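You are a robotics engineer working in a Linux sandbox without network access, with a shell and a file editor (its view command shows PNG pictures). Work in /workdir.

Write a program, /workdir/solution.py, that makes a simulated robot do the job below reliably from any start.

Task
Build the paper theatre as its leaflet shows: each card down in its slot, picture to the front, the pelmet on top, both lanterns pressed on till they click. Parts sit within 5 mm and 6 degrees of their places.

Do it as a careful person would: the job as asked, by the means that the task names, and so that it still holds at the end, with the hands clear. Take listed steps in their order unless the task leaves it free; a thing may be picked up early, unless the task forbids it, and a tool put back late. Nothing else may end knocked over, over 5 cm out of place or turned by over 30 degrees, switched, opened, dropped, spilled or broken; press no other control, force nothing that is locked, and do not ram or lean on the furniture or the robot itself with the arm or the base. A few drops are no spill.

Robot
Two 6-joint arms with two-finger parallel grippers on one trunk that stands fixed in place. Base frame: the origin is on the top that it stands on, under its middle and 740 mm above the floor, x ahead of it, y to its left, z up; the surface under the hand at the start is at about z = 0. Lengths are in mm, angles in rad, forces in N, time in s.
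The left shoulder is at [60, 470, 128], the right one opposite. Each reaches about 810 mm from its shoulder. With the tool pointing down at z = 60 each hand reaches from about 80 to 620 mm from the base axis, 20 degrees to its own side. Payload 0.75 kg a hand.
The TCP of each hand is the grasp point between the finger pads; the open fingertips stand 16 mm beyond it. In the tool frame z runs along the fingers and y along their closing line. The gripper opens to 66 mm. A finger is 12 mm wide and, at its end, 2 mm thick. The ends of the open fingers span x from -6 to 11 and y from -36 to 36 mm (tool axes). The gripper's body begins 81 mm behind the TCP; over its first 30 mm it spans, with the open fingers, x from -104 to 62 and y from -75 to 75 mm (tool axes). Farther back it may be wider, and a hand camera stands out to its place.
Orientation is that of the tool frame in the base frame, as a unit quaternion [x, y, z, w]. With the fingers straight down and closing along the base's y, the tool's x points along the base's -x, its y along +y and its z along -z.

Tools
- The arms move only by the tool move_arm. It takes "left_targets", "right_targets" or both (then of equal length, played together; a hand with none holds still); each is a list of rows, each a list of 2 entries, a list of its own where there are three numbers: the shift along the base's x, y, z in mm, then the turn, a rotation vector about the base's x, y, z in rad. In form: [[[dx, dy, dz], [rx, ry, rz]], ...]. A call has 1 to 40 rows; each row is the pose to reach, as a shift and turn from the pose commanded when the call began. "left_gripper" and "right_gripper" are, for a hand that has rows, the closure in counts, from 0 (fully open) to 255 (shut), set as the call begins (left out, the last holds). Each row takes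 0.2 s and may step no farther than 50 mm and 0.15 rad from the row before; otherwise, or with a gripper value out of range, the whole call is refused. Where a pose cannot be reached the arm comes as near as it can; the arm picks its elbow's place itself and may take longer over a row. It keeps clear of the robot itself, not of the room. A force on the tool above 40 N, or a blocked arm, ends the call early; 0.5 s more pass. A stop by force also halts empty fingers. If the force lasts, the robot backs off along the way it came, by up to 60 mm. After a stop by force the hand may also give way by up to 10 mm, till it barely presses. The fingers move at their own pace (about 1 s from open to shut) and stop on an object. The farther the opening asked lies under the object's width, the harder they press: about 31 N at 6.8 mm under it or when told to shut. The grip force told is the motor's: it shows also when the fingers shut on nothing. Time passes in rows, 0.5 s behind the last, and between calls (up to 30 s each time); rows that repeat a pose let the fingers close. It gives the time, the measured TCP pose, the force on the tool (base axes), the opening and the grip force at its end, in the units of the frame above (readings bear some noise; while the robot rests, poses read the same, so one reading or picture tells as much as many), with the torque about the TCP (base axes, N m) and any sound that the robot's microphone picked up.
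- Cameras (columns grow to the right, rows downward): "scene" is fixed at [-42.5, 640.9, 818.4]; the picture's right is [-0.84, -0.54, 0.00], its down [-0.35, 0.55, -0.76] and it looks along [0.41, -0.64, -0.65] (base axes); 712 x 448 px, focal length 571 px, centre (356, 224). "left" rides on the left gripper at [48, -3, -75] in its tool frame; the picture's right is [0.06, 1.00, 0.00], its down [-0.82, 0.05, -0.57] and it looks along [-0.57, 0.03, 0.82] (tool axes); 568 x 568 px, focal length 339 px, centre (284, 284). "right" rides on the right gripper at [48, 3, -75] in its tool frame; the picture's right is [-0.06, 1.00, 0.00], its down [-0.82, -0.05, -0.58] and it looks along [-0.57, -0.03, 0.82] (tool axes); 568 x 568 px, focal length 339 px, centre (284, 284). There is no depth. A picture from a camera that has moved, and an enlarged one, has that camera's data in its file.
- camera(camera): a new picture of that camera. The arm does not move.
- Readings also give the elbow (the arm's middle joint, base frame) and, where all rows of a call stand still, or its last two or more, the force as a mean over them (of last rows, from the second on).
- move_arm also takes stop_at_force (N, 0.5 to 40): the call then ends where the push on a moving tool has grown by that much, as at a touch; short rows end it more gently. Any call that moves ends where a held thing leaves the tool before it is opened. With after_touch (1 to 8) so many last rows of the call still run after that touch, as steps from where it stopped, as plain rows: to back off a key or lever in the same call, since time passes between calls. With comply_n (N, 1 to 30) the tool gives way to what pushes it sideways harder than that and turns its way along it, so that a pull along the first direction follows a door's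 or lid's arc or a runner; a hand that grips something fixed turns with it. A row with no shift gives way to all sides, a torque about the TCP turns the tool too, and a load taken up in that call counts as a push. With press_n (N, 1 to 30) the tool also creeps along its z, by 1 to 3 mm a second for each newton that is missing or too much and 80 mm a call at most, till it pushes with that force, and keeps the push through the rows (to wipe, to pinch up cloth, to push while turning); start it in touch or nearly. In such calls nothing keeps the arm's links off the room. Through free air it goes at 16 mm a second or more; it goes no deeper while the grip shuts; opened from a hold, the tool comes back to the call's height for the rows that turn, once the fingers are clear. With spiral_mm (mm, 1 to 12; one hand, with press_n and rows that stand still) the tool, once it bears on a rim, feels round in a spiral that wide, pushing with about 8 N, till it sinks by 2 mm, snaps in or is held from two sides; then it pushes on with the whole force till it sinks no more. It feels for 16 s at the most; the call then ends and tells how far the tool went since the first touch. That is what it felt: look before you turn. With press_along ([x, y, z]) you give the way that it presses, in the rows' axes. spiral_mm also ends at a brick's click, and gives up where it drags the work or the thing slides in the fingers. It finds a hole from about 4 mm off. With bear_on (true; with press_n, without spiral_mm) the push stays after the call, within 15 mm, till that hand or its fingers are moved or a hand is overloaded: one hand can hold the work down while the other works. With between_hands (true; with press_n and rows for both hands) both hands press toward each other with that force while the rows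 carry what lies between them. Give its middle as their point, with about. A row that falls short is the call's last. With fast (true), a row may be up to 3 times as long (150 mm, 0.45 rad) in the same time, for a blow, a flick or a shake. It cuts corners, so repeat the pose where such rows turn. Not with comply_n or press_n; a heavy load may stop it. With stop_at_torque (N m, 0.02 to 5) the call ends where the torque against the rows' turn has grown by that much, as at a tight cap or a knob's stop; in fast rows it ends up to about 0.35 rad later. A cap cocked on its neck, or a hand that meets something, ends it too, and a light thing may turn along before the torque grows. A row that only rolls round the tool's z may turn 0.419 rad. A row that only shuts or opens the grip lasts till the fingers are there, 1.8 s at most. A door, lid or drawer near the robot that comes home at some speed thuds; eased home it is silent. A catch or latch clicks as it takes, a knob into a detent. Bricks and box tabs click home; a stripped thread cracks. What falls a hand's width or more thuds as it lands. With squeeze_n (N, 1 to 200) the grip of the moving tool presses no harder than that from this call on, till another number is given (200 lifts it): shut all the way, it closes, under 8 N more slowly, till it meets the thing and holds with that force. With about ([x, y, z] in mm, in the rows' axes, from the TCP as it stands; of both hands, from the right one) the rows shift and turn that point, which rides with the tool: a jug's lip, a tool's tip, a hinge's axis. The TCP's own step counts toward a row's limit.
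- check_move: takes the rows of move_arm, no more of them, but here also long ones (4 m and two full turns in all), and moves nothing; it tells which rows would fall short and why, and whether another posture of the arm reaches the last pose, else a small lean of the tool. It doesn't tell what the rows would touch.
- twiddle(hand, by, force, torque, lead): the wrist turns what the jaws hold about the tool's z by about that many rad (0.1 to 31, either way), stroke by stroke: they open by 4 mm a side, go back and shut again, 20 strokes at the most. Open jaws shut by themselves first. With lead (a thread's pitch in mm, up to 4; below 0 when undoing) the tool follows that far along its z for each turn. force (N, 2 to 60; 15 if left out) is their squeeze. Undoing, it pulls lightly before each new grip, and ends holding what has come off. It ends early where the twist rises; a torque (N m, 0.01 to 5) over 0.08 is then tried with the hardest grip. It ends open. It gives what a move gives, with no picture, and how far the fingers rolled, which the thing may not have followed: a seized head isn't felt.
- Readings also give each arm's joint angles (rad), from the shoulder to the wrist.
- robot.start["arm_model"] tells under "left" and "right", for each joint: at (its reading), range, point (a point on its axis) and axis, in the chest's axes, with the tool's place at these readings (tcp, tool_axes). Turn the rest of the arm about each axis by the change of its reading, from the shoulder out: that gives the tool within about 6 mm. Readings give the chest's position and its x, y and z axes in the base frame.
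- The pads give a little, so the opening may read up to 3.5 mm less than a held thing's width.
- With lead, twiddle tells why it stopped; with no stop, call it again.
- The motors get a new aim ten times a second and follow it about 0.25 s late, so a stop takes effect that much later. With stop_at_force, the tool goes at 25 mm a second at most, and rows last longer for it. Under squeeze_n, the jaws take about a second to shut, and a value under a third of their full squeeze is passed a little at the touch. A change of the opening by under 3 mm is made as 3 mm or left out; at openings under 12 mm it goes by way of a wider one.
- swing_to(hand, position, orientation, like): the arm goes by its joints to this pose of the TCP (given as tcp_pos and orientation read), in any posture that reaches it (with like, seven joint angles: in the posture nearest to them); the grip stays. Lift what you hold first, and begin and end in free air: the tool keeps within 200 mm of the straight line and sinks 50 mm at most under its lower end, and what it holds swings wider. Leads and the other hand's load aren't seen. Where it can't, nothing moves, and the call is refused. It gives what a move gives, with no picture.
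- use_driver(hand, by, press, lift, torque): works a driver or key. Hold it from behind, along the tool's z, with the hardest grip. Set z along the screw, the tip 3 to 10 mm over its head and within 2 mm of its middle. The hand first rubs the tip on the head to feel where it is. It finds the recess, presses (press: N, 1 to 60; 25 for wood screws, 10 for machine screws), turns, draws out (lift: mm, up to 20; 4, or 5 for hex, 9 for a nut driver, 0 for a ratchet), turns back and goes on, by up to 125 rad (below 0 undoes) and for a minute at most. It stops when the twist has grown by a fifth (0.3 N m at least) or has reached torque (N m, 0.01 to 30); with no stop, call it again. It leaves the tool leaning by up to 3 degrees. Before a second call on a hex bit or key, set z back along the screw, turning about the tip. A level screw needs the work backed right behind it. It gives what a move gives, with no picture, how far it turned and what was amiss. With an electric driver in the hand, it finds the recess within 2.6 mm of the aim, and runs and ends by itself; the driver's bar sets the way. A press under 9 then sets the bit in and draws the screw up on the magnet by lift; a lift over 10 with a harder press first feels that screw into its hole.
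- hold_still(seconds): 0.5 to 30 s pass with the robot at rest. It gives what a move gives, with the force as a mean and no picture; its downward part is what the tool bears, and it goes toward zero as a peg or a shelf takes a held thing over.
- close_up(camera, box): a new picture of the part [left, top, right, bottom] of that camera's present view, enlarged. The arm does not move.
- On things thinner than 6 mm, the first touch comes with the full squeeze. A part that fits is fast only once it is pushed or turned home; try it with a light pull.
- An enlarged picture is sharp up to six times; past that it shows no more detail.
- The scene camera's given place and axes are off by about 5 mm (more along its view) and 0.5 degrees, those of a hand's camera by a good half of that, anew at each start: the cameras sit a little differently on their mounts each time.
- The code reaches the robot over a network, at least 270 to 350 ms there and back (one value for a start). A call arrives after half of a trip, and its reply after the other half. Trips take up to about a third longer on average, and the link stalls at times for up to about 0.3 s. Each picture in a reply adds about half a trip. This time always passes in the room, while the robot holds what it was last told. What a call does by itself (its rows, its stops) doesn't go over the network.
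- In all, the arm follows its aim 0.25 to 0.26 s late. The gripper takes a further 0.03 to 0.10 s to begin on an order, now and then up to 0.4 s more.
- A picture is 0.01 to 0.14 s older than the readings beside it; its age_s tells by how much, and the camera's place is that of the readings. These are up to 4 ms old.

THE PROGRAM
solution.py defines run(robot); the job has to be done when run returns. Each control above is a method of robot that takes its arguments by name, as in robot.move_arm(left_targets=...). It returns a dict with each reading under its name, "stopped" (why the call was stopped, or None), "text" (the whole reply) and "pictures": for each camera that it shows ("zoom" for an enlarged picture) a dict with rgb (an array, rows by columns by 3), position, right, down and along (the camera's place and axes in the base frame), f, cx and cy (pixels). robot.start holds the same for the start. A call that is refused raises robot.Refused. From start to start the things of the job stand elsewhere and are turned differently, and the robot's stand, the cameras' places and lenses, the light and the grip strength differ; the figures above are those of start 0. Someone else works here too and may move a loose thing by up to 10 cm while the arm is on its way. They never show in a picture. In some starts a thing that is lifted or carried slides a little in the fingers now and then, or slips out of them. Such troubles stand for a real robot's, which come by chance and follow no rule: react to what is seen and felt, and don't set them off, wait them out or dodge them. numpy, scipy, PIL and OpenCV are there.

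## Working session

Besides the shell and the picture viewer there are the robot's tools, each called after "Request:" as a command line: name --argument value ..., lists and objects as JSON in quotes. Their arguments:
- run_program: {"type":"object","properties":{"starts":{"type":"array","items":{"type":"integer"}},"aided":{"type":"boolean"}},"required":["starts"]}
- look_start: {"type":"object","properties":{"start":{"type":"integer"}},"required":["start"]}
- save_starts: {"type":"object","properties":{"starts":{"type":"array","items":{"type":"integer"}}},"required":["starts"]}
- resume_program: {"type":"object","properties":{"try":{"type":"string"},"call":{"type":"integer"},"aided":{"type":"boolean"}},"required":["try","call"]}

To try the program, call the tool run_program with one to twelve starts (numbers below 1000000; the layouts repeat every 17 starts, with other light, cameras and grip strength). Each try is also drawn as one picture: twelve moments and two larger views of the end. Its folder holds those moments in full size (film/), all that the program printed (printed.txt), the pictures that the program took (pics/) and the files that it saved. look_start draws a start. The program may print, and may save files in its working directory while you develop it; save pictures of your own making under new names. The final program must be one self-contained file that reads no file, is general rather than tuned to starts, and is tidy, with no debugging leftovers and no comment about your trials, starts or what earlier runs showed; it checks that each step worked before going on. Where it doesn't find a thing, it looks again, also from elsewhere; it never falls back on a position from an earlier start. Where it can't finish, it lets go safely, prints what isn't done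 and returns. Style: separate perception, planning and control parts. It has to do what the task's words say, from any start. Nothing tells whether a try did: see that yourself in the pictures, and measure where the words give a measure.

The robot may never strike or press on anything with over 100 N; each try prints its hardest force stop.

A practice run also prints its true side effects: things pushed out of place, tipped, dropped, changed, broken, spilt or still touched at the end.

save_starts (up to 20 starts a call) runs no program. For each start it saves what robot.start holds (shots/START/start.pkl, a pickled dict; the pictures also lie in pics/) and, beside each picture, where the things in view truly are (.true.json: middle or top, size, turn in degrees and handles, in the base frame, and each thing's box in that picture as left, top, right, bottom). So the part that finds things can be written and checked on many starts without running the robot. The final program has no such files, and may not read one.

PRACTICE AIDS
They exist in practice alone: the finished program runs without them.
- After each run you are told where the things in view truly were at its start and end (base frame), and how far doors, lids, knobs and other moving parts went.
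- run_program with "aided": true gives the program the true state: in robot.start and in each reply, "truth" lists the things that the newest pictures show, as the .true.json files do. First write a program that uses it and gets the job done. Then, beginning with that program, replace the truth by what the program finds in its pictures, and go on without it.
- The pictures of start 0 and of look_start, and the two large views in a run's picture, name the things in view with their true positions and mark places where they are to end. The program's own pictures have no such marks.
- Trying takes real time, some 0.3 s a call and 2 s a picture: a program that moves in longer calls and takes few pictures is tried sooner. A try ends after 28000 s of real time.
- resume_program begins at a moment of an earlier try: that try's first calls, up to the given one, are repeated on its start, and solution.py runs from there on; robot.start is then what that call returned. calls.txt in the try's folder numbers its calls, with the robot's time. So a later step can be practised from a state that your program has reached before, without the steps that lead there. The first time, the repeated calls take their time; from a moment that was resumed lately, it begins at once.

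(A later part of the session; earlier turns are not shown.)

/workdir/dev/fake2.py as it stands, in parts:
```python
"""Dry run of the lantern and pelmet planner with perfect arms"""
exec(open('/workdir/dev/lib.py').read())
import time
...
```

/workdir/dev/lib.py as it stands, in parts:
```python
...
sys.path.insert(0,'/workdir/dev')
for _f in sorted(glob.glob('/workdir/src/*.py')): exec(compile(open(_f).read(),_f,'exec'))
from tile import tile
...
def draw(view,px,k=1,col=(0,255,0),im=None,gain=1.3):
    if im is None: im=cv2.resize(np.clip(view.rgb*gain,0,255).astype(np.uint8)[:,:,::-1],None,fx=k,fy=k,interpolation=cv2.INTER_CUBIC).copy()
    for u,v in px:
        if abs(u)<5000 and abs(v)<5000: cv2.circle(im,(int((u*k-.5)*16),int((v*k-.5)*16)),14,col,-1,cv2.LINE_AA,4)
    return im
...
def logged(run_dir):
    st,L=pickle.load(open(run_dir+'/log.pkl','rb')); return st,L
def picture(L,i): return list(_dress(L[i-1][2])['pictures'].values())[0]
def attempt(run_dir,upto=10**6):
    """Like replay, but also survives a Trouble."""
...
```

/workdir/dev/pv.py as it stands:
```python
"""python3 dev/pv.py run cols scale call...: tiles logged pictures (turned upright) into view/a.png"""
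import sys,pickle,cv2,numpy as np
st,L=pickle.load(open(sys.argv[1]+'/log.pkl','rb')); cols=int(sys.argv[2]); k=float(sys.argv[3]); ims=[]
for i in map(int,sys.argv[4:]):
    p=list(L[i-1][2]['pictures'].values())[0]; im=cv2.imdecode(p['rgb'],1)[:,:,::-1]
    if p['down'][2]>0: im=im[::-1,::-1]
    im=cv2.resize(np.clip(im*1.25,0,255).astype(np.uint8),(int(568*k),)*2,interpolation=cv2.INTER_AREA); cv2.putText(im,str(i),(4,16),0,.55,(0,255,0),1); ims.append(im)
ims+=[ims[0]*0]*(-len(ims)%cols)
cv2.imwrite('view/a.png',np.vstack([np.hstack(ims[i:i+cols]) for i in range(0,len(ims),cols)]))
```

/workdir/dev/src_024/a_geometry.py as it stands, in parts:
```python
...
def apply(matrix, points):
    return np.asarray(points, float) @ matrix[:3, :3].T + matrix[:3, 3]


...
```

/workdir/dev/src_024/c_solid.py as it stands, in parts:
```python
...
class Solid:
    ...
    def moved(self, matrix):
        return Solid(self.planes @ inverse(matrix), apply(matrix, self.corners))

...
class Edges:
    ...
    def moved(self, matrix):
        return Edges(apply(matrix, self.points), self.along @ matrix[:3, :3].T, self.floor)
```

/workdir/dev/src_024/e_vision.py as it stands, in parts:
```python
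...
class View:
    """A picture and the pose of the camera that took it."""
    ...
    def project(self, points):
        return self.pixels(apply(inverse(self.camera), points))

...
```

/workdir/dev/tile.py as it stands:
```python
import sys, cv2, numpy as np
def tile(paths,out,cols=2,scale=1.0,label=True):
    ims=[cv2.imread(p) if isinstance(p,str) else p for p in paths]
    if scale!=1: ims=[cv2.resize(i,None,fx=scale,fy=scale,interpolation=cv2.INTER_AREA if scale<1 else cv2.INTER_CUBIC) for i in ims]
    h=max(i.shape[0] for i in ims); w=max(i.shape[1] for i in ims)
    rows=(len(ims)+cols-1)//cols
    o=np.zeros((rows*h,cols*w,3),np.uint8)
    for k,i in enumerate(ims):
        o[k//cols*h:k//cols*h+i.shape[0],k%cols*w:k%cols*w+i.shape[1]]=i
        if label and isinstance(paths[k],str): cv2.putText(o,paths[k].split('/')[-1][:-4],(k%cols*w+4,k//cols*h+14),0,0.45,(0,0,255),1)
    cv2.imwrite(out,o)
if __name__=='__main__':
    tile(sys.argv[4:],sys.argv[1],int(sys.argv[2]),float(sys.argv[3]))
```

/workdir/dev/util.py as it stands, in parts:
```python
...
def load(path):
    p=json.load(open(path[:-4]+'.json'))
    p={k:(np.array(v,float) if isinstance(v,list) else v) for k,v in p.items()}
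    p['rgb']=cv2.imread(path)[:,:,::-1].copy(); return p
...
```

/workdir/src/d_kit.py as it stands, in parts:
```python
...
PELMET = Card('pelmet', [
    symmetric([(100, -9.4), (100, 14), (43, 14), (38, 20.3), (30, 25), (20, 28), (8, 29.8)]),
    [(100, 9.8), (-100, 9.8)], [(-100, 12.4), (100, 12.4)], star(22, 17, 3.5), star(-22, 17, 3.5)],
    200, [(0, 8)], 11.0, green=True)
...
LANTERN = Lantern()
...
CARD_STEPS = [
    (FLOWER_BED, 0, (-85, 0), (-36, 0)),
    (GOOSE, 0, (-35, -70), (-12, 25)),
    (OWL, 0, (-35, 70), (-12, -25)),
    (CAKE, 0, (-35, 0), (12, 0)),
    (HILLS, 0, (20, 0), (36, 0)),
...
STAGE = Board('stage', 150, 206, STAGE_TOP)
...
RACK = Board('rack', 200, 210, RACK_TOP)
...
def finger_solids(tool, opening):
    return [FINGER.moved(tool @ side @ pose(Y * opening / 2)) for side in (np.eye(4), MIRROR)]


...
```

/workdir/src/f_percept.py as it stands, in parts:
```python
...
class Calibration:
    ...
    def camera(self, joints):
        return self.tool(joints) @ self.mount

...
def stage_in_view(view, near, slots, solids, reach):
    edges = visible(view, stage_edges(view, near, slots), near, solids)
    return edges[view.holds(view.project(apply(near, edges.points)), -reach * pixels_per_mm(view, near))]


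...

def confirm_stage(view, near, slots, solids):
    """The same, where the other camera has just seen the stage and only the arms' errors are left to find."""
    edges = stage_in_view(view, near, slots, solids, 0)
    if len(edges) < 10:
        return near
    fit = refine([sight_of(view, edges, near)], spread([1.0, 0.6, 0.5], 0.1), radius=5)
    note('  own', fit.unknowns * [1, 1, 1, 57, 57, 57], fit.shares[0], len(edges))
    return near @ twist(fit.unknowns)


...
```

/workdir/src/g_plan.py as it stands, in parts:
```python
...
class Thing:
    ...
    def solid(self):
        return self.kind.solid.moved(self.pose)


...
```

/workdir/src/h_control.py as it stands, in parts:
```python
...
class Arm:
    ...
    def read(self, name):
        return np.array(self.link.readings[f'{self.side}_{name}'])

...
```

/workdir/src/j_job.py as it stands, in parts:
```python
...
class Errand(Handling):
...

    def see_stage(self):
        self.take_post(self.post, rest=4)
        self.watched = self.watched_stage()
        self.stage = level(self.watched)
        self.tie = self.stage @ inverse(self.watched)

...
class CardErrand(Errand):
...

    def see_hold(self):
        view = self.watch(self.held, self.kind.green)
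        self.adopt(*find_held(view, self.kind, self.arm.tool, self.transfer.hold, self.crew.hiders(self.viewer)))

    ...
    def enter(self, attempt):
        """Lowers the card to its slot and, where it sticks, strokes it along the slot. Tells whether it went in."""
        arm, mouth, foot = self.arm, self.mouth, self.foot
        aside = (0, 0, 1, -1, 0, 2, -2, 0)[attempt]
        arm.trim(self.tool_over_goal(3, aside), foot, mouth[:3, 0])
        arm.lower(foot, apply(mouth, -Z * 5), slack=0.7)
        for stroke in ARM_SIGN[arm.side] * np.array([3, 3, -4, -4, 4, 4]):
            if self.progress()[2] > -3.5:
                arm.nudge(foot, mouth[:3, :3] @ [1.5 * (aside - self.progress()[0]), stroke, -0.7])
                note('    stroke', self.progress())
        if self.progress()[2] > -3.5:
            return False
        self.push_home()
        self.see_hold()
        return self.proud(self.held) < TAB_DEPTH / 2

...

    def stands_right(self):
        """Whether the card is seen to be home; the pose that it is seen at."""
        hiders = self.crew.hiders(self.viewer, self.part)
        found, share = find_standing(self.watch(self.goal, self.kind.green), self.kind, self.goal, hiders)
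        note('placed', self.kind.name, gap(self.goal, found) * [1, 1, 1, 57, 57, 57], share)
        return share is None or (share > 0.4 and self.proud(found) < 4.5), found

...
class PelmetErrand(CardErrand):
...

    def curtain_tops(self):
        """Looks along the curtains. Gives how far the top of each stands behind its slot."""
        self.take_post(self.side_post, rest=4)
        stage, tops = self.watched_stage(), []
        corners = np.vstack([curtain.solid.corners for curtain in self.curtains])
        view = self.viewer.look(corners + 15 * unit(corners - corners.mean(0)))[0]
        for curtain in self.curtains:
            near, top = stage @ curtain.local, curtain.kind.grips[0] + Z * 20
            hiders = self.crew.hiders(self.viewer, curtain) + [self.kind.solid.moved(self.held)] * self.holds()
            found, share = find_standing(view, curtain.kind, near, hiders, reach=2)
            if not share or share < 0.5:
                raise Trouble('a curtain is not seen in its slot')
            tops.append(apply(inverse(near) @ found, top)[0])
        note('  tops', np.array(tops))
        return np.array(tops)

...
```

View /workdir/view/a.png

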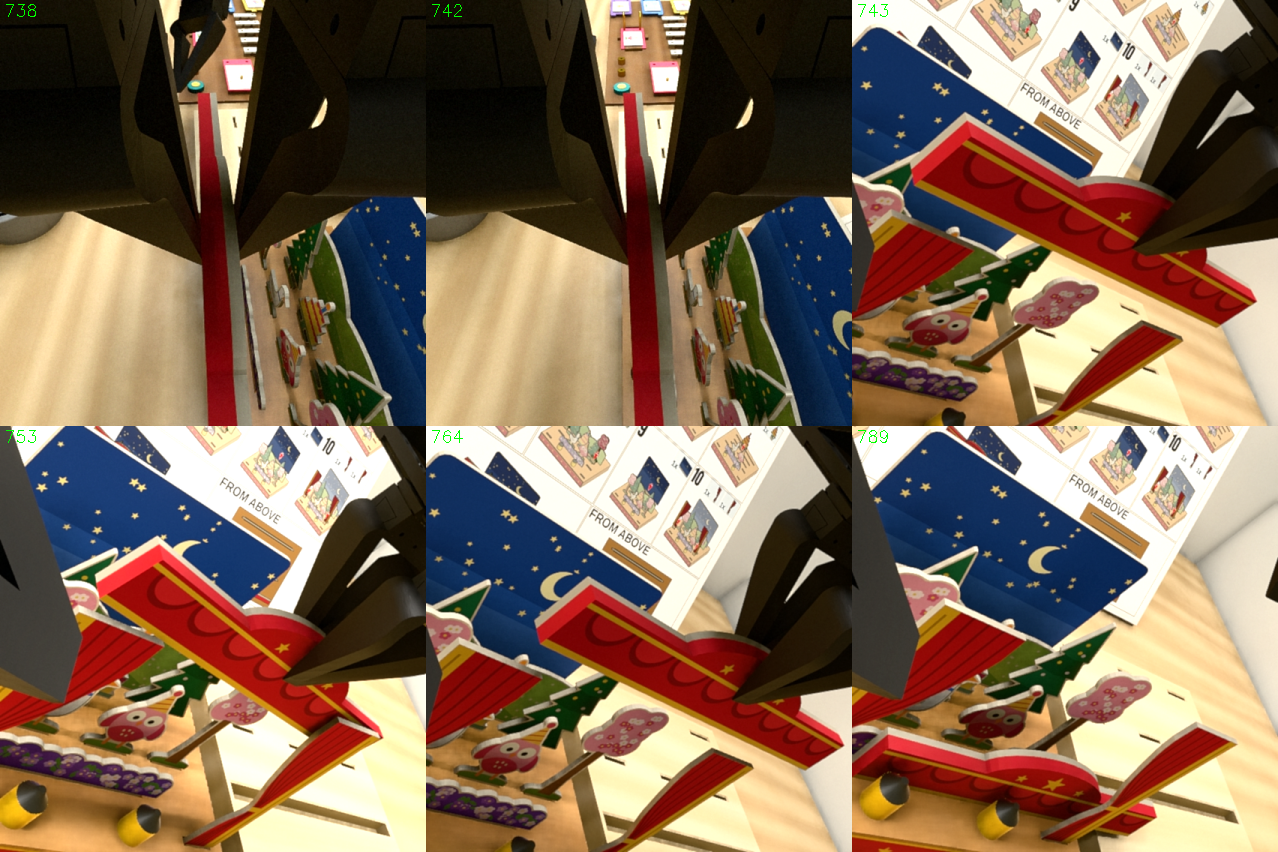

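```bash
cd /workdir
cat > dev/tab.py <<'EOF'
"""python3 dev/tab.py run: one line per errand"""
import sys,glob,re
def nums(l): return [float(x) for x in re.findall(r'-?\d+\.\d*',l.split(']',1)[1])]
for d in sorted(glob.glob(f'/workdir/runs/{sys.argv[1]}*')):
    print(d.split('/')[-1]); cur=None
    for l in open(d+'/notes.txt').read().splitlines()+['[0] plan end']:
        w=l.split()
        if len(w)<2 or not l.startswith('['): continue
        if w[1]=='plan':
            if cur and 'lantern' not in cur and 'pelmet' not in cur: print(cur[:170])
            cur=f"  {w[0]:6s}{' '.join(w[2:4])[:11]:12s}"; seen=set()
        elif cur is None: continue
        elif w[1]=='stage' and 'stage' not in seen: n=nums(l); cur+=f' st {n[6]:.2f}/{w[-1]:>3s}'
        elif w[1]=='own' and 'own' not in seen: n=nums(l); cur+=f' own {n[0]:4.1f} {n[1]:4.1f} {n[6]:.2f}/{w[-1]:>3s}'
        elif w[1]=='held': n=nums(l); cur+=f' |{n[1]:4.1f} {n[2]:4.1f} {n[6]:.2f}' if 'held' not in seen or n[6]<.7 else ''
        elif w[1]=='stroke': cur+=' s'
        elif w[1]=='home': n=nums(l); cur+=f' H {n[0]:.1f} {n[1]:.1f} {n[2]:.1f}' if 'placed' not in seen else ''
        elif w[1]=='FAULT': cur+=' FAULT'
        seen.add(w[1])
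EOF
python3 dev/tab.py 027
```

```text
027_start0
  [207] flower bed   st 0.92/302 own -0.6  0.5 0.94/128 |-0.6  0.7 0.63 s s H -3.4 -1.3 0.8
  [251] goose right  st 0.86/242 own -0.5 -0.1 1.00/136 |-0.5  0.3 0.90 s s s s s s s H -0.6 -1.1 0.2
  [299] owl left     st 0.89/213 own  0.1  0.1 0.79/114 | 0.1  0.0 0.77 H 0.3 0.0 0.9
  [331] cake left    st 0.91/258 own -0.1  0.6 0.83/122 |-0.5 -0.3 1.00 | 0.0  0.2 0.64 H 0.5 -0.2 1.2
  [367] hills left   st 0.83/187 own  0.3  0.3 1.00/ 93 | 0.9 -0.8 0.97 H 0.4 -0.4 0.7
  [394] fir tree     st 0.82/129 own -0.8  0.2 0.95/ 85 |-0.2 -1.0 0.96 s H 0.1 -0.7 0.4
  [435] fir tree     st 0.86/ 99 own -0.8 -0.0 0.62/ 99 |-1.8 -1.8 0.79 H 0.1 -0.3 -1.0
  [472] blossom tre  st 0.89/ 80 own -1.2  0.8 0.77/ 64 |-0.1  0.3 0.95 H 0.9 -0.8 -0.4
  [504] blossom tre  st 0.77/ 78 own -1.0 -0.2 0.70/ 82 |-0.9 -0.0 0.96 H 0.5 -0.4 -0.1
  [535] night sky    st 0.68/ 88 own  0.6  0.3 0.67/ 24 | 0.0 -0.8 0.99 H 3.8 -2.7 4.6 H 0.7 0.4 0.8
  [579] left curtai  st 0.86/ 83 own -2.2  0.6 0.50/ 32 |-1.0 -1.7 0.97 s s H -0.1 -1.2 1.0
  [621] right curta  st 0.80/ 51 own -2.4 -0.1 0.86/ 43 |-3.2 -1.4 0.98 H 0.5 -2.5 -1.3
027_start2
027_start3
  [173] flower bed   st 0.94/236 own -0.7  0.0 0.98/119 |-0.2 -0.5 0.92 s s H -1.3 4.0 0.4
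  [204] goose right  st 0.90/291 own -1.7  2.0 1.00/153 |-0.6  0.5 0.82 s s s s s s s s s s s s s s s s s s s s s s s H -1.3 -1.2 1.8
  [300] owl left     st 0.91/227 own -0.2 -0.2 0.85/135 |-1.4 -0.5 0.73 s H 0.2 -0.7 0.8
  [336] cake left    st 0.91/259 own  0.1  0.5 0.88/121 |-0.8 -1.0 0.94 H 0.8 -0.4 1.1
  [369] hills left   st 0.85/206 own -0.1  0.4 1.00/ 77 |-0.2 -0.5 0.94 H -0.6 0.6 1.4
  [406] fir tree     st 0.85/124 own -1.3  1.1 0.94/ 96 |-0.0 -1.1 1.00 H 0.6 -0.1 0.5
  [441] fir tree     st 0.85/134 own -0.8  0.4 0.64/107 |-0.9 -1.5 0.98 H 0.5 -1.4 0.8
  [477] blossom tre  st 0.85/117 own -1.6  0.6 0.77/ 72 | 0.2 -0.7 0.96 H -0.5 0.5 0.4
  [510] blossom tre  st 0.86/ 86 own -1.1  0.2 0.76/ 91 |-0.3 -0.0 0.99 H -0.0 -0.1 0.7
  [541] night sky    st 0.69/ 89 own  0.8  0.1 0.84/ 37 |-2.2  0.5 0.94 s s s s H 0.0 -11.2 7.3 H -0.1 -1.1 2.2
  [603] left curtai  st 0.87/ 84 own -2.6  1.2 0.67/ 30 |-2.5 -1.9 0.89 s s H -0.9 -0.2 2.8
  [636] right curta  st 0.82/ 56 own -3.4 -0.2 0.87/ 38 |-7.6 -4.1 0.89 H 2.7 -3.6 8.2 | 7.4  3.1 0.56 H 1.2 -5.0 -2.7
027_start4
  [189] flower bed   st 0.94/305 own -0.8  0.4 0.95/104 |-1.2 -0.0 0.84 H -0.1 0.2 0.7
  [216] goose right  st 0.89/286 own -1.5  2.3 0.99/116 |-1.9 -0.6 0.81 s s H -1.7 -2.7 0.4
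  [246] owl right    st 0.88/233 own  0.2  0.6 0.96/163 |-0.5 -0.1 0.88 H 0.3 0.0 0.7
  [276] cake right   st 0.90/249 own -0.6  0.4 0.96/ 95 |-0.1  0.4 0.97 H 0.6 0.5 0.5
  [309] hills right  FAULT st 0.89/200
  [326] hills right  st 0.88/231 own  0.1  0.1 0.97/ 74 |-1.1  0.4 0.89 | 2.7  2.6 0.61 H 2.8 4.2 5.9 H 0.4 0.1 0.6
  [375] fir tree     st 0.87/135 own -1.1  1.4 0.91/ 80 |-1.5  0.4 0.99 H -0.5 0.7 1.5
  [408] fir tree     st 0.84/105 own -0.2 -0.1 0.58/ 98 |-2.2  0.8 0.99 H 0.3 -0.2 0.2
  [445] blossom tre  st 0.87/117 own -1.3  0.8 0.64/ 70 |-2.2 -0.1 0.93 H 0.4 -0.6 1.3
  [478] blossom tre  st 0.84/ 85 own -0.3  0.2 0.68/ 80 |-2.5  0.2 0.94 H -0.4 0.1 0.5
  [510] night sky    st 0.88/108 own  0.1  0.4 0.76/ 25 | 1.0  0.4 0.96 H -0.2 0.0 0.5
  [543] left curtai  st 0.87/ 85 own -2.0  1.0 0.50/ 28 |-3.8 -1.6 0.98 H -0.9 0.3 3.4
  [577] right curta  st 0.83/ 54 own -1.3 -0.1 0.76/ 37 |-4.2 -0.1 0.88 s s s s s s s s s s s s s s s s s s s s s s s H 1.3 -7.0 7.3 H 0.3 -3.0 0.3
027_start5
  [130] flower bed   st 0.85/262 own -0.8 -0.4 1.00/111 |-0.8  0.5 0.94 H -0.4 -0.3 1.0
  [159] goose left   st 0.92/214 own -1.6  0.5 0.96/130 | 1.4  0.1 0.88 H -0.1 0.3 1.0
  [192] owl left     st 0.92/239 own -1.8 -0.7 0.95/131 | 0.8 -0.9 0.81 H 0.3 0.8 1.6
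  [226] cake left    st 0.93/244 own -0.7 -0.7 0.90/103 |-0.2 -0.6 1.00 H 0.5 0.7 0.8
  [264] hills left   st 0.83/181 own -0.9 -0.2 0.95/100 |-0.2 -0.3 0.99 H 0.7 0.2 0.9
  [300] fir tree     st 0.83/129 own -0.6  0.2 0.91/ 92 |-0.7 -0.9 0.96 H 0.4 -0.1 1.2
  [339] fir tree     st 0.80/135 own -0.9  0.6 0.55/104 |-0.7 -1.0 0.98 H 0.2 -0.7 -0.2
  [373] blossom tre  st 0.83/112 own -0.8  0.6 0.75/ 65 |-0.2 -0.1 0.91 s H 0.1 -0.5 0.8
  [406] blossom tre  st 0.83/ 84 own -1.4  0.2 0.68/ 85 |-1.6 -2.0 0.95 s H -0.4 -0.9 0.0
  [440] night sky    st 0.42/ 36 FAULT
  [474] night sky    st 0.29/107 FAULT
027_start6
  [161] flower bed   st 0.86/323 own -2.9  2.1 0.83/116 |-2.6  0.2 0.72 H 0.8 2.4 5.8 |-0.6 -0.8 0.64 | 0.7  1.0 0.65 H 0.6 1.2 5.7 | 0.5 -0.1 0.65 s s |-0.2  0.1 0.68 H 
  [219] goose right  st 0.90/264 own -1.3  0.6 1.00/132 |-0.5 -0.1 0.83 H 0.3 -0.4 0.4
  [249] owl right    st 0.91/256 own -0.5  0.2 0.88/178 |-0.2  0.3 0.85 H 0.4 0.1 1.9
  [279] cake right   st 0.91/255 own -1.1 -0.0 0.93/121 |-0.8 -0.7 0.99 s H -0.6 -1.3 1.0
  [312] hills right  st 0.89/217 own -0.8 -0.8 0.98/ 96 |-0.2  0.3 0.96 s | 0.1  0.5 0.64 H -0.1 -1.9 0.9
  [346] fir tree     st 0.83/121 own -2.2  2.8 0.91/ 96 |-0.5 -0.4 0.86 H 0.3 -0.0 -0.2
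  [380] fir tree     st 0.79/ 85 own -1.1 -0.2 0.64/110 |-0.9 -0.7 0.99 s H -1.9 -0.1 0.5
  [414] blossom tre  st 0.84/106 own -1.8  3.0 0.73/ 70 |-0.3 -0.3 0.86 H 0.2 -0.3 0.3
  [449] blossom tre  st 0.82/ 77 own -1.4 -0.3 0.71/ 86 |-1.7 -0.7 0.88 s H -0.8 -0.3 0.7
  [482] night sky    st 0.52/ 50 own -1.0 -0.3 0.75/ 24 | 2.0  1.3 0.98 H 1.1 -0.5 1.2
  [513] left curtai  st 0.86/ 83 own -2.7  2.2 0.45/ 29 |-1.4 -1.6 0.96 H 0.1 -0.8 0.6
  [549] right curta  st 0.81/ 54 own -1.8  0.7 0.74/ 39 |-5.1 -1.5 0.89 s s s s s s s s s s s s | 1.2  0.6 0.61 s s s s s s |-0.4  0.1 0.63 s s s s s s |-1.5  0.1 0.62 s 
```

```bash
cd /workdir && cp -r src dev/src_027 && cat > dev/cap.py <<'EOF'
"""Replays run 027 with its own sources and captures the inputs of each measurement into dev/cap_<start>.pkl"""
import sys
src=open('/workdir/dev/lib.py').read().replace('/workdir/src/','/workdir/dev/src_027/'); exec(src)
s=sys.argv[1]; CAP=[]
def pack(solids): return [(x.planes,x.corners) for x in solids]
def state(e):
    w=e.world
    return dict(call=len(_LOG),name=e.kind.name,index=([i for i,c in enumerate(w.cards) if c is e.part]+[-1])[0],side=e.arm.side,place=e.place,stage=e.stage,tie=e.tie,world_stage=w.stage.pose,hold=e.transfer.hold,
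        tool=e.arm.tool,opening=e.arm.opening,vtool=e.viewer.tool,vopening=e.viewer.opening,cam=e.arm.calibration.camera(e.arm.joints),vcam=e.viewer.calibration.camera(e.viewer.joints),
        placed=[c.board is w.stage for c in w.cards],things=[(t.kind.name,t.pose,t.board is w.stage) for t in w.things])
def wrap(cls,name):
    old=getattr(cls,name)
    def new(self,*a,**k):
        CAP.append((name,'before',state(self))); r=old(self,*a,**k); CAP.append((name,'after',state(self))); return r
    setattr(cls,name,new)
for cls,names in ((Errand,('see_stage','confirm_stage')),(CardErrand,('see_hold','enter','push_home','stands_right','measure')),(PelmetErrand,('curtain_tops','enter','stands_right')),(LanternErrand,('measure','enter'))):
    for n in names: wrap(cls,n)
b=attempt('runs/027_start'+s)
print(s,len(_LOG),len(CAP),sum('DIFFERS' in n for n in _NOTES))
pickle.dump(CAP,open(f'dev/cap_{s}.pkl','wb'))
EOF
nproc; for s in 0 3 4 5 6; do (OMP_NUM_THREADS=1 python3 dev/cap.py $s | tail -2) & done; wait
```

```text
2
Stopped: the stage is nowhere in sight. Not done: night sky, left curtain, right curtain, pelmet.
5 507 164 0
Stopped: the pelmet is no longer in its slot. Not done: pelmet.
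6 818 352 0
Stopped: the pelmet is no longer in its slot. Not done: pelmet.
0 894 349 0
Stopped: the stage has been moved. Not done: pelmet.
3 1007 446 0
Stopped: the pelmet does not stay in its place. Not done: pelmet.
4 1080 388 0
```

```bash
cd /workdir && cat > dev/caplib.py <<'EOF'
exec(open('/workdir/dev/lib.py').read())
KINDS={k.name:k for k in [s[0] for s in CARD_STEPS]+[PELMET,LANTERN,STAGE,RACK]}
CAPS={s:pickle.load(open(f'dev/cap_{s}.pkl','rb')) for s in (0,3,4,5,6)}
_L={}
def LOG(s):
    if s not in _L: _L[s]=logged(f'runs/027_start{s}')[1]
    return _L[s]
def caps(s,name,when='after',kind=None): return [c for n,w,c in CAPS[s] if n==name and w==when and (kind is None or kind in c['name'])]
def upright_im(view,im): return im[::-1,::-1].copy() if view.camera[2,1]>0 else im
def grid(ims,cols,size=None):
    if size: ims=[cv2.resize(i,(size,size),interpolation=cv2.INTER_AREA) for i in ims]
    ims=ims+[ims[0]*0]*(-len(ims)%cols); cv2.imwrite('view/a.png',np.vstack([np.hstack(ims[i:i+cols]) for i in range(0,len(ims),cols)]))
EOF
cat > /tmp/a.py <<'EOF'
exec(open('/workdir/dev/caplib.py').read())
ims=[]
for s,kind in ((3,'left curt'),(3,'right curt'),(0,'right curt'),(6,'right curt')):
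    c=caps(s,'confirm_stage',kind=kind)[0]; v=View(picture(LOG(s),c['call']),c['cam'])
    free=[(st[0],st[3]) for st,p in zip(CARD_STEPS,c['placed']) if not p]
    hid=[KINDS[n].solid.moved(p) for n,p,on in c['things'] if n not in('stage','rack')]+finger_solids(c['tool'],c['opening'])+[KINDS[c['name']].solid.moved(c['tool']@c['hold'])]
    e=stage_in_view(v,c['stage'],free,hid,0)
    im=draw(v,v.project(apply(c['stage'],e.points)),2,gain=1.1); ims.append(im[560:1136,280:920])
cv2.imwrite('view/a.png',np.vstack([np.hstack(ims[:2]),np.hstack(ims[2:])]))
EOF
python3 /tmp/a.py
```

```text
(no output)
```

View /workdir/view/a.png

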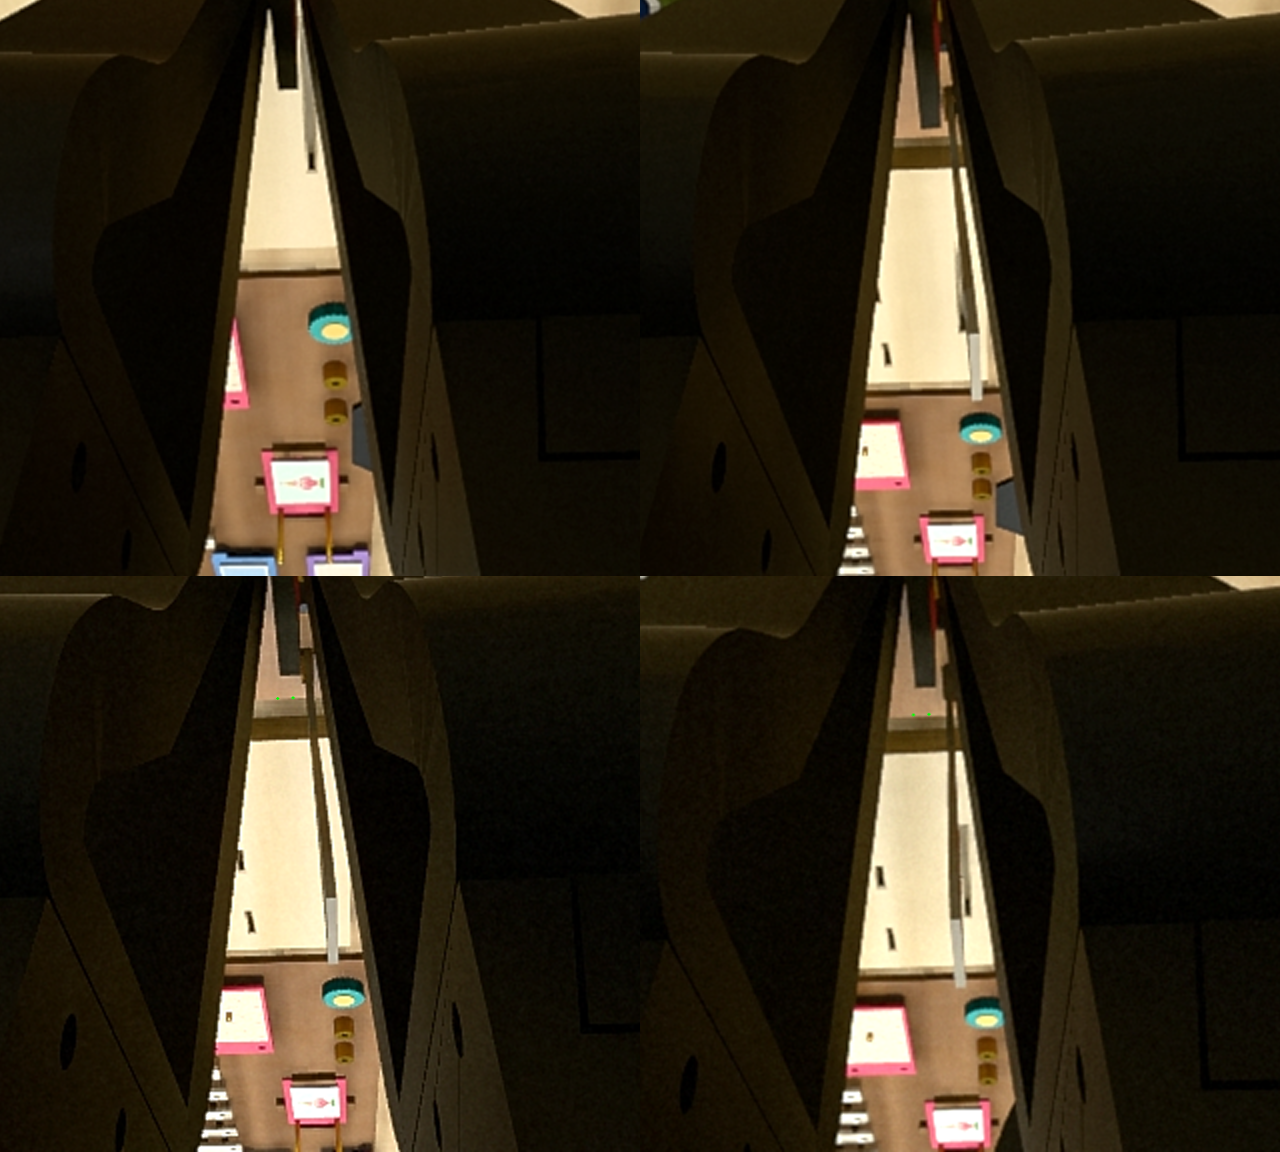

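```bash
cd /workdir && sed -i 's/im\[560:1136,280:920\]/im[0:576,200:840]/' /tmp/a.py && python3 /tmp/a.py
```

```text
(no output)
```

View /workdir/view/a.png

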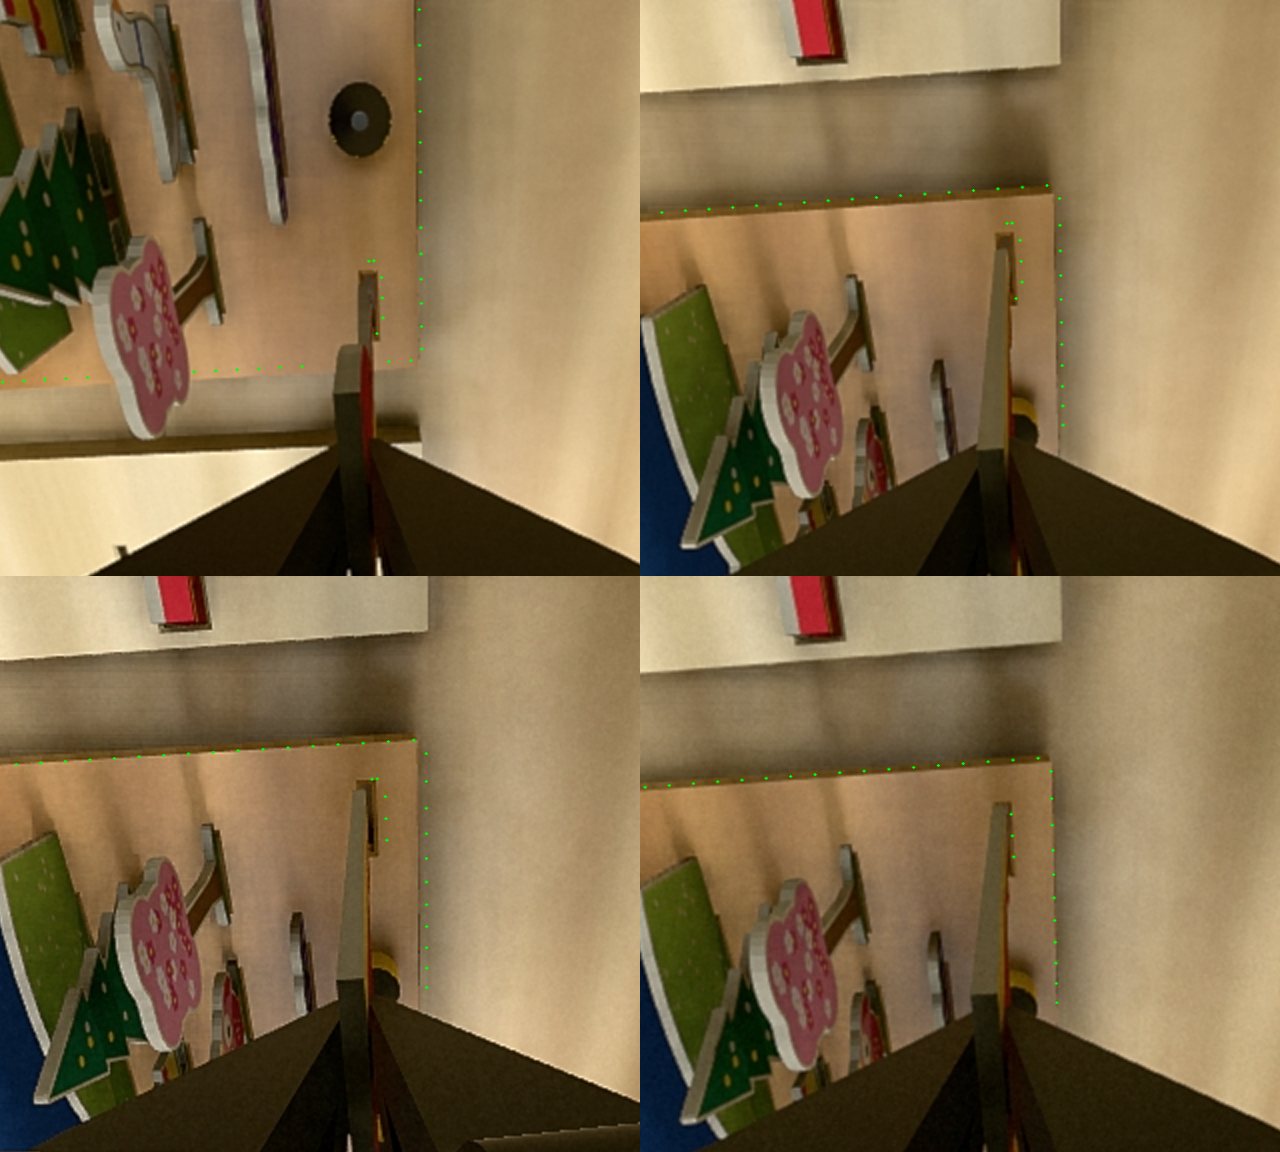

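```bash
cd /workdir && cat > /tmp/a.py <<'EOF'
exec(open('/workdir/dev/caplib.py').read())
ims=[]
for s,fn,kind,cam,when in ((3,'confirm_stage','left curt','cam','after'),(6,'see_stage','right curt','vcam','after'),(5,'see_stage','sky','vcam','before'),(4,'see_stage','pelmet','vcam','after')):
    c=caps(s,fn,when,kind=kind)[0]; p=picture(LOG(s),c['call']+(when=='before'))
    rgb=cv2.GaussianBlur(p['rgb'].astype(np.float32),(0,0),.7)+4; L=np.log(rgb)
    row=[np.clip(p['rgb'][:,:,::-1]*1.2,0,255).astype(np.uint8)]
    for ch,lo,hi in ((L[...,0]-L[...,1],0,.6),(L[...,0]-L[...,2],.1,1.3)):
        row.append(cv2.cvtColor(np.clip((ch-lo)/(hi-lo)*255,0,255).astype(np.uint8),cv2.COLOR_GRAY2BGR))
    ims+=row
grid(ims,3,400)
EOF
python3 /tmp/a.py
```

```text
(no output)
```

View /workdir/view/a.png

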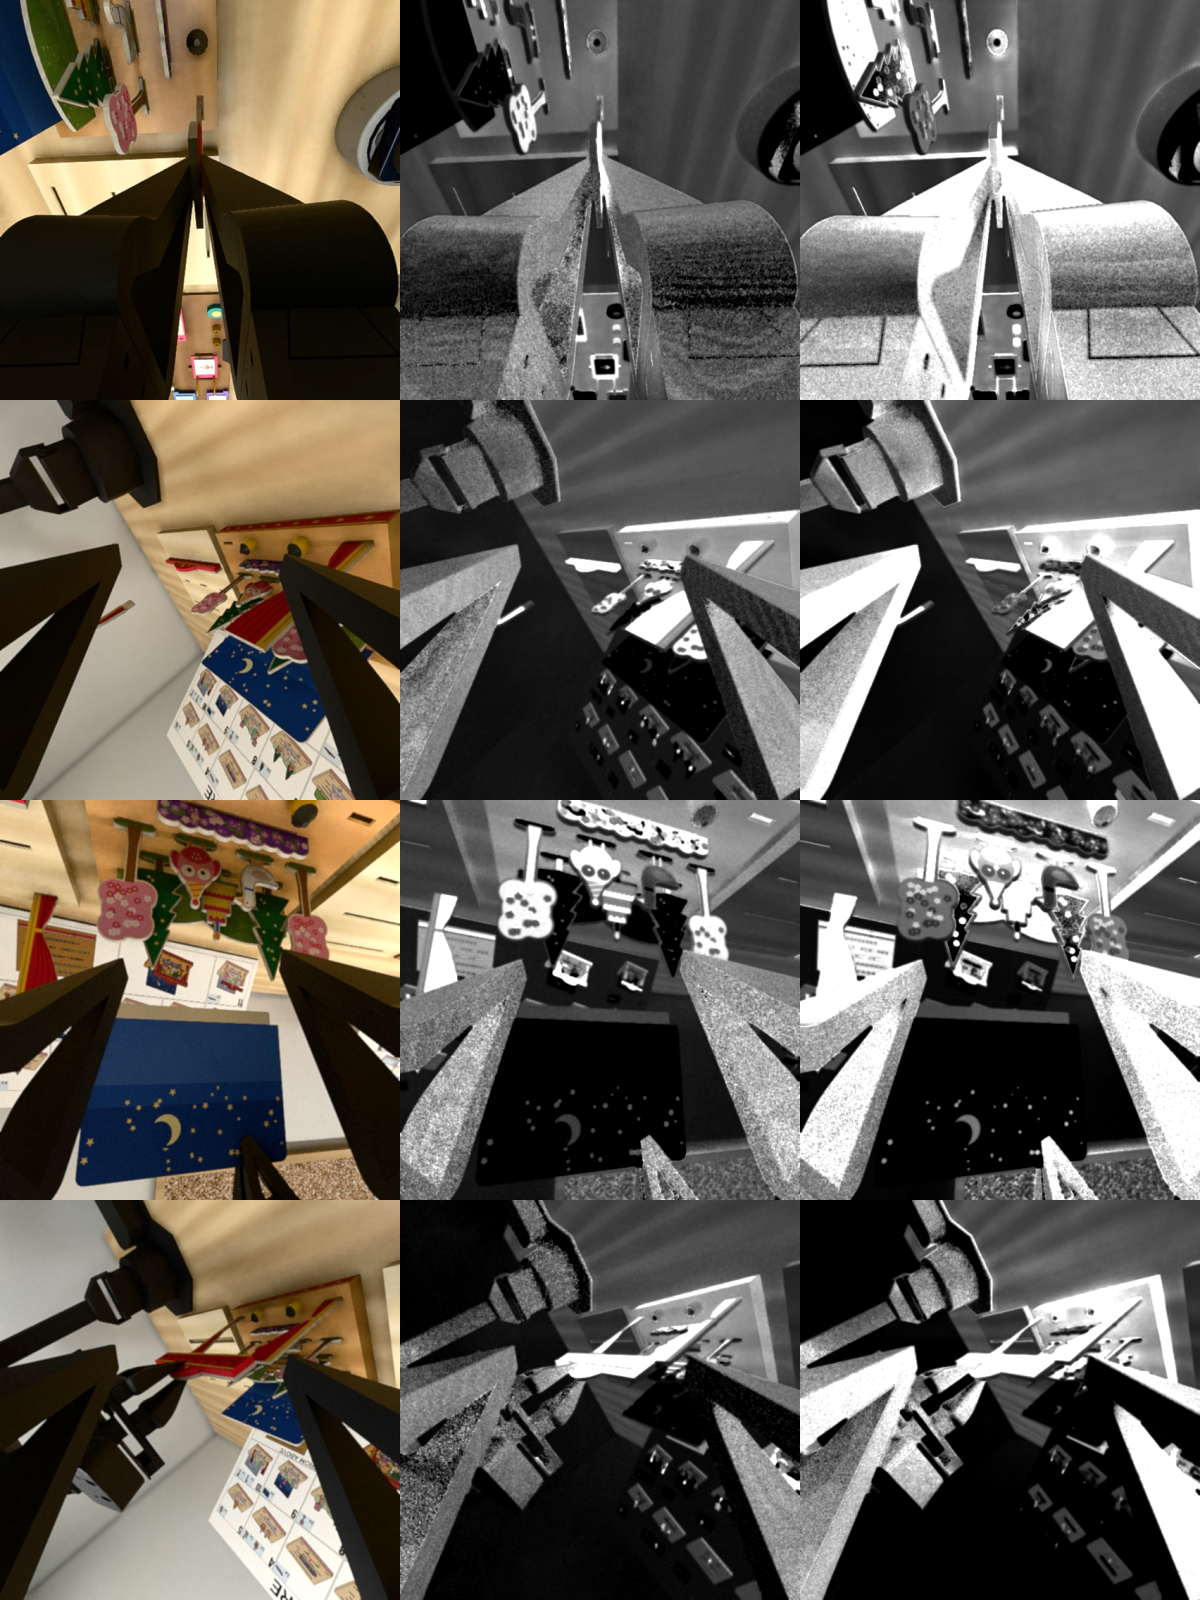

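```bash
cd /workdir && python3 dev/pv.py runs/027_start4 2 1.1 713 733 719 725
```

```text
(no output)
```

View /workdir/view/a.png

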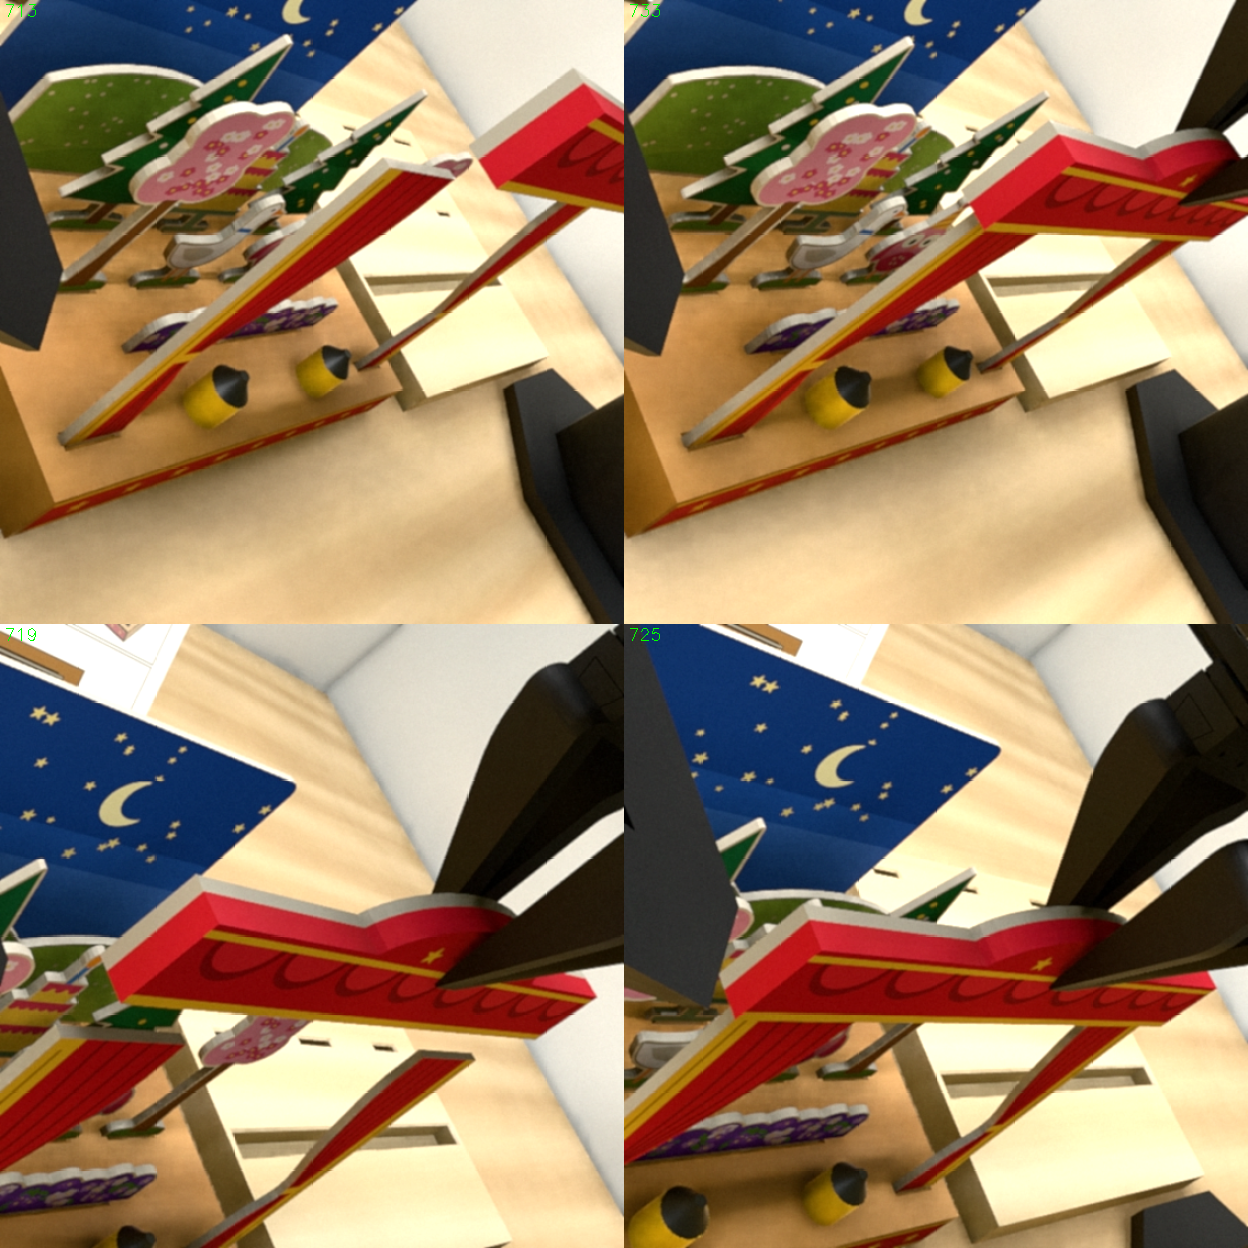

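```bash
cd /workdir && awk -F'[][]' '$2>=801 && $2<=880' runs/027_start0/notes.txt | grep -v "own\|trim" | cut -c1-100 | tail -34; echo; awk -F'[][]' '$2>=781 && $2<=882' runs/027_start3/notes.txt | grep -E "tops|AT|home|FAULT|held" | cut -c1-90; python3 - <<'EOF'
import pickle
for s,a,b in((0,835,880),(3,780,880)):
    L=pickle.load(open(f'/workdir/runs/027_start{s}/log.pkl','rb'))[1]
    print(s,[(i+1,L[i][0][:5]) for i in range(a,b) if L[i][0]=='close_up'])
EOF
```

```text
[833]   held [ 0.    0.29  0.78 -0.13 -0.    0.  ] 0.95
[833]   home [ 0.77 -0.47  5.56  0.33 -0.19  0.11]
[835]     lower [0.85 1.7  4.45] 0.00 [0.  0.7 4.7]
[836]     lower [1.34 2.19 1.86] 1.35 [ 4.7  7.8 13. ]
[837]     lower [1.67 2.12 1.76] 4.11 [ 7.1 11.9 18.8]
[838]     lower [1.65 2.2  1.66] 6.77 [ 7.5 12.6 20.4]
[839]   held [ 0.   -0.35  0.45 -1.5   0.    0.  ] 0.95
[839]   home [ 1.52  1.58  2.59 -0.29 -0.6   0.21]
[841]   stage [-1.64  0.21  0.38 -0.08  0.01 -0.17] 0.82 40
[842]   tops [2.21 3.97]
[845]   stage [-0.11  0.2   0.39 -0.08  0.01 -0.  ] 0.80 40
[846]   tops [1.65 4.1 ]
[847]   plane [-0.23  0.63  0.09] 0.50 247
[849]   stage [ 1.94 -0.26 -0.48  0.07 -0.03  0.15] 0.87 45
[852]   held [ 0.    3.5   0.97  0.   -0.    0.  ] 0.67
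[853] AT [0.16 0.08 4.61] [ 0.17 -0.19 -0.18]
[854]     lower [ 1.52  0.24 10.53] 2.90 [ 6.2 10.5 18.4]
[855]     lower [ 2.22  0.74 10.47] 6.81 [ 7.2 10.3 21. ]
[856]   held [-0.   -0.38  0.72 -1.1  -0.    0.  ] 0.67
[856]   home [ 2.14  0.17 16.18 -0.22 -0.39  0.2 ]
[860]   stage [-1.5   0.32  0.38 -0.08  0.01 -0.16] 0.80 40
[861]   tops [ 4.08 -0.24]
[862]   plane [-0.1   0.84 -0.06] 0.52 274
[864]   stage [ 1.01 -0.19 -0.29  0.04 -0.03  0.16] 0.87 45
[867]   held [ 0.   -5.27 -3.36 -0.07 -0.   -0.  ] 0.89
[870] AT [-0.04 -0.7   3.91] [-0.03 -0.22  0.06]
[871]     lower [ 0.58 -0.35  9.11] 0.00 [-0.4  1.3  6. ]
[872]     lower [0.77 0.24 6.71] 1.55 [ 4.9  7.4 12.1]
[873]     lower [0.82 1.18 4.3 ] 3.08 [ 3.2  7.5 13. ]
[874]   held [ 0.   -0.55  0.34 -4.53  0.   -0.  ] 0.95
[874]   home [ 0.78  0.52  9.63 -4.02  0.03  0.13]
[878]   stage [ 4.07  3.92 -0.87  0.17 -0.03  3.76] 0.41 41
[878]   stage [47.63 35.01 -0.06  0.01 -0.   24.14] 0.80 41
[878] FAULT the stage has been moved 

[781]   held [-0.   10.95  5.66  0.24 -0.   -0.  ] 0.61
[792] AT [-0.55  0.17  8.17] [-0.45  0.54  0.1 ]
[794]   held [-0.    6.89  3.7  -1.7  -0.   -0.  ] 0.72
[794]   home [-0.76  7.01 23.72 -1.26 -0.62 -0.27]
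[799]   tops [-5.87 -1.1 ]
[805]   held [  0.    -8.73 -13.95   1.07  -0.     0.  ] 0.65
[810] AT [0.32 1.63 5.28] [-0.18  0.55 -0.17]
[814]   held [ 0.    0.04 -0.68 -0.8   0.   -0.  ] 0.72
[814]   home [-0.18  3.14  9.43 -0.22 -0.83  0.2 ]
[819]   tops [-5.79 -1.1 ]
[825]   held [-0.   -8.72  4.1   0.08  0.   -0.  ] 0.65
[828] AT [ 0.46 -2.97  4.46] [-0.11  0.22 -0.04]
[831]   held [-0.   -0.05  1.77 -1.35 -0.   -0.  ] 0.75
[831]   home [ 2.02 -1.56 15.78 -0.82 -0.52  0.02]
[836]   tops [-5.5  -1.58]
[842]   held [ 0.   -0.63 -1.01  0.13  0.   -0.  ] 0.72
[843] AT [-0.31 -1.63  6.42] [-0.26 -0.1   0.01]
[848]   held [0.   1.76 0.75 2.31 0.   0.  ] 0.74
[848]   home [ 1.72  2.61  9.33  3.13 -0.21 -0.14]
[853]   tops [-0.3 -1. ]
[859]   held [0.   4.71 2.55 0.02 0.   0.  ] 0.48
[860] AT [ 0.78 -0.29  6.48] [-0.02 -0.15  0.16]
[862]   held [-0.   12.68  1.79 -0.58 -0.   -0.  ] 0.48
[862]   home [ 0.31 11.73 20.52  0.01  0.07 -0.17]
[867]   tops [-0.19 -0.58]
[873]   held [ 0.   -0.89 -8.49 -0.15 -0.    0.  ] 0.66
[874] AT [-1.34 -1.39  6.19] [ 0.14 -0.04 -0.09]
[879]   held [ 0.   -9.75  0.73  3.55  0.    0.  ] 0.74
[879]   home [-0.94 -9.57  5.99  3.81 -0.    0.03]
[880] FAULT the pelmet does not go in 
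0 [(839, 'close'), (842, 'close'), (846, 'close'), (852, 'close'), (856, 'close'), (861, 'close'), (867, 'close'), (874, 'close')]
3 [(781, 'close'), (794, 'close'), (799, 'close'), (805, 'close'), (814, 'close'), (819, 'close'), (825, 'close'), (831, 'close'), (836, 'close'), (842, 'close'), (848, 'close'), (853, 'close'), (859, 'close'), (862, 'close'), (867, 'close'), (873, 'close'), (879, 'close')]
```

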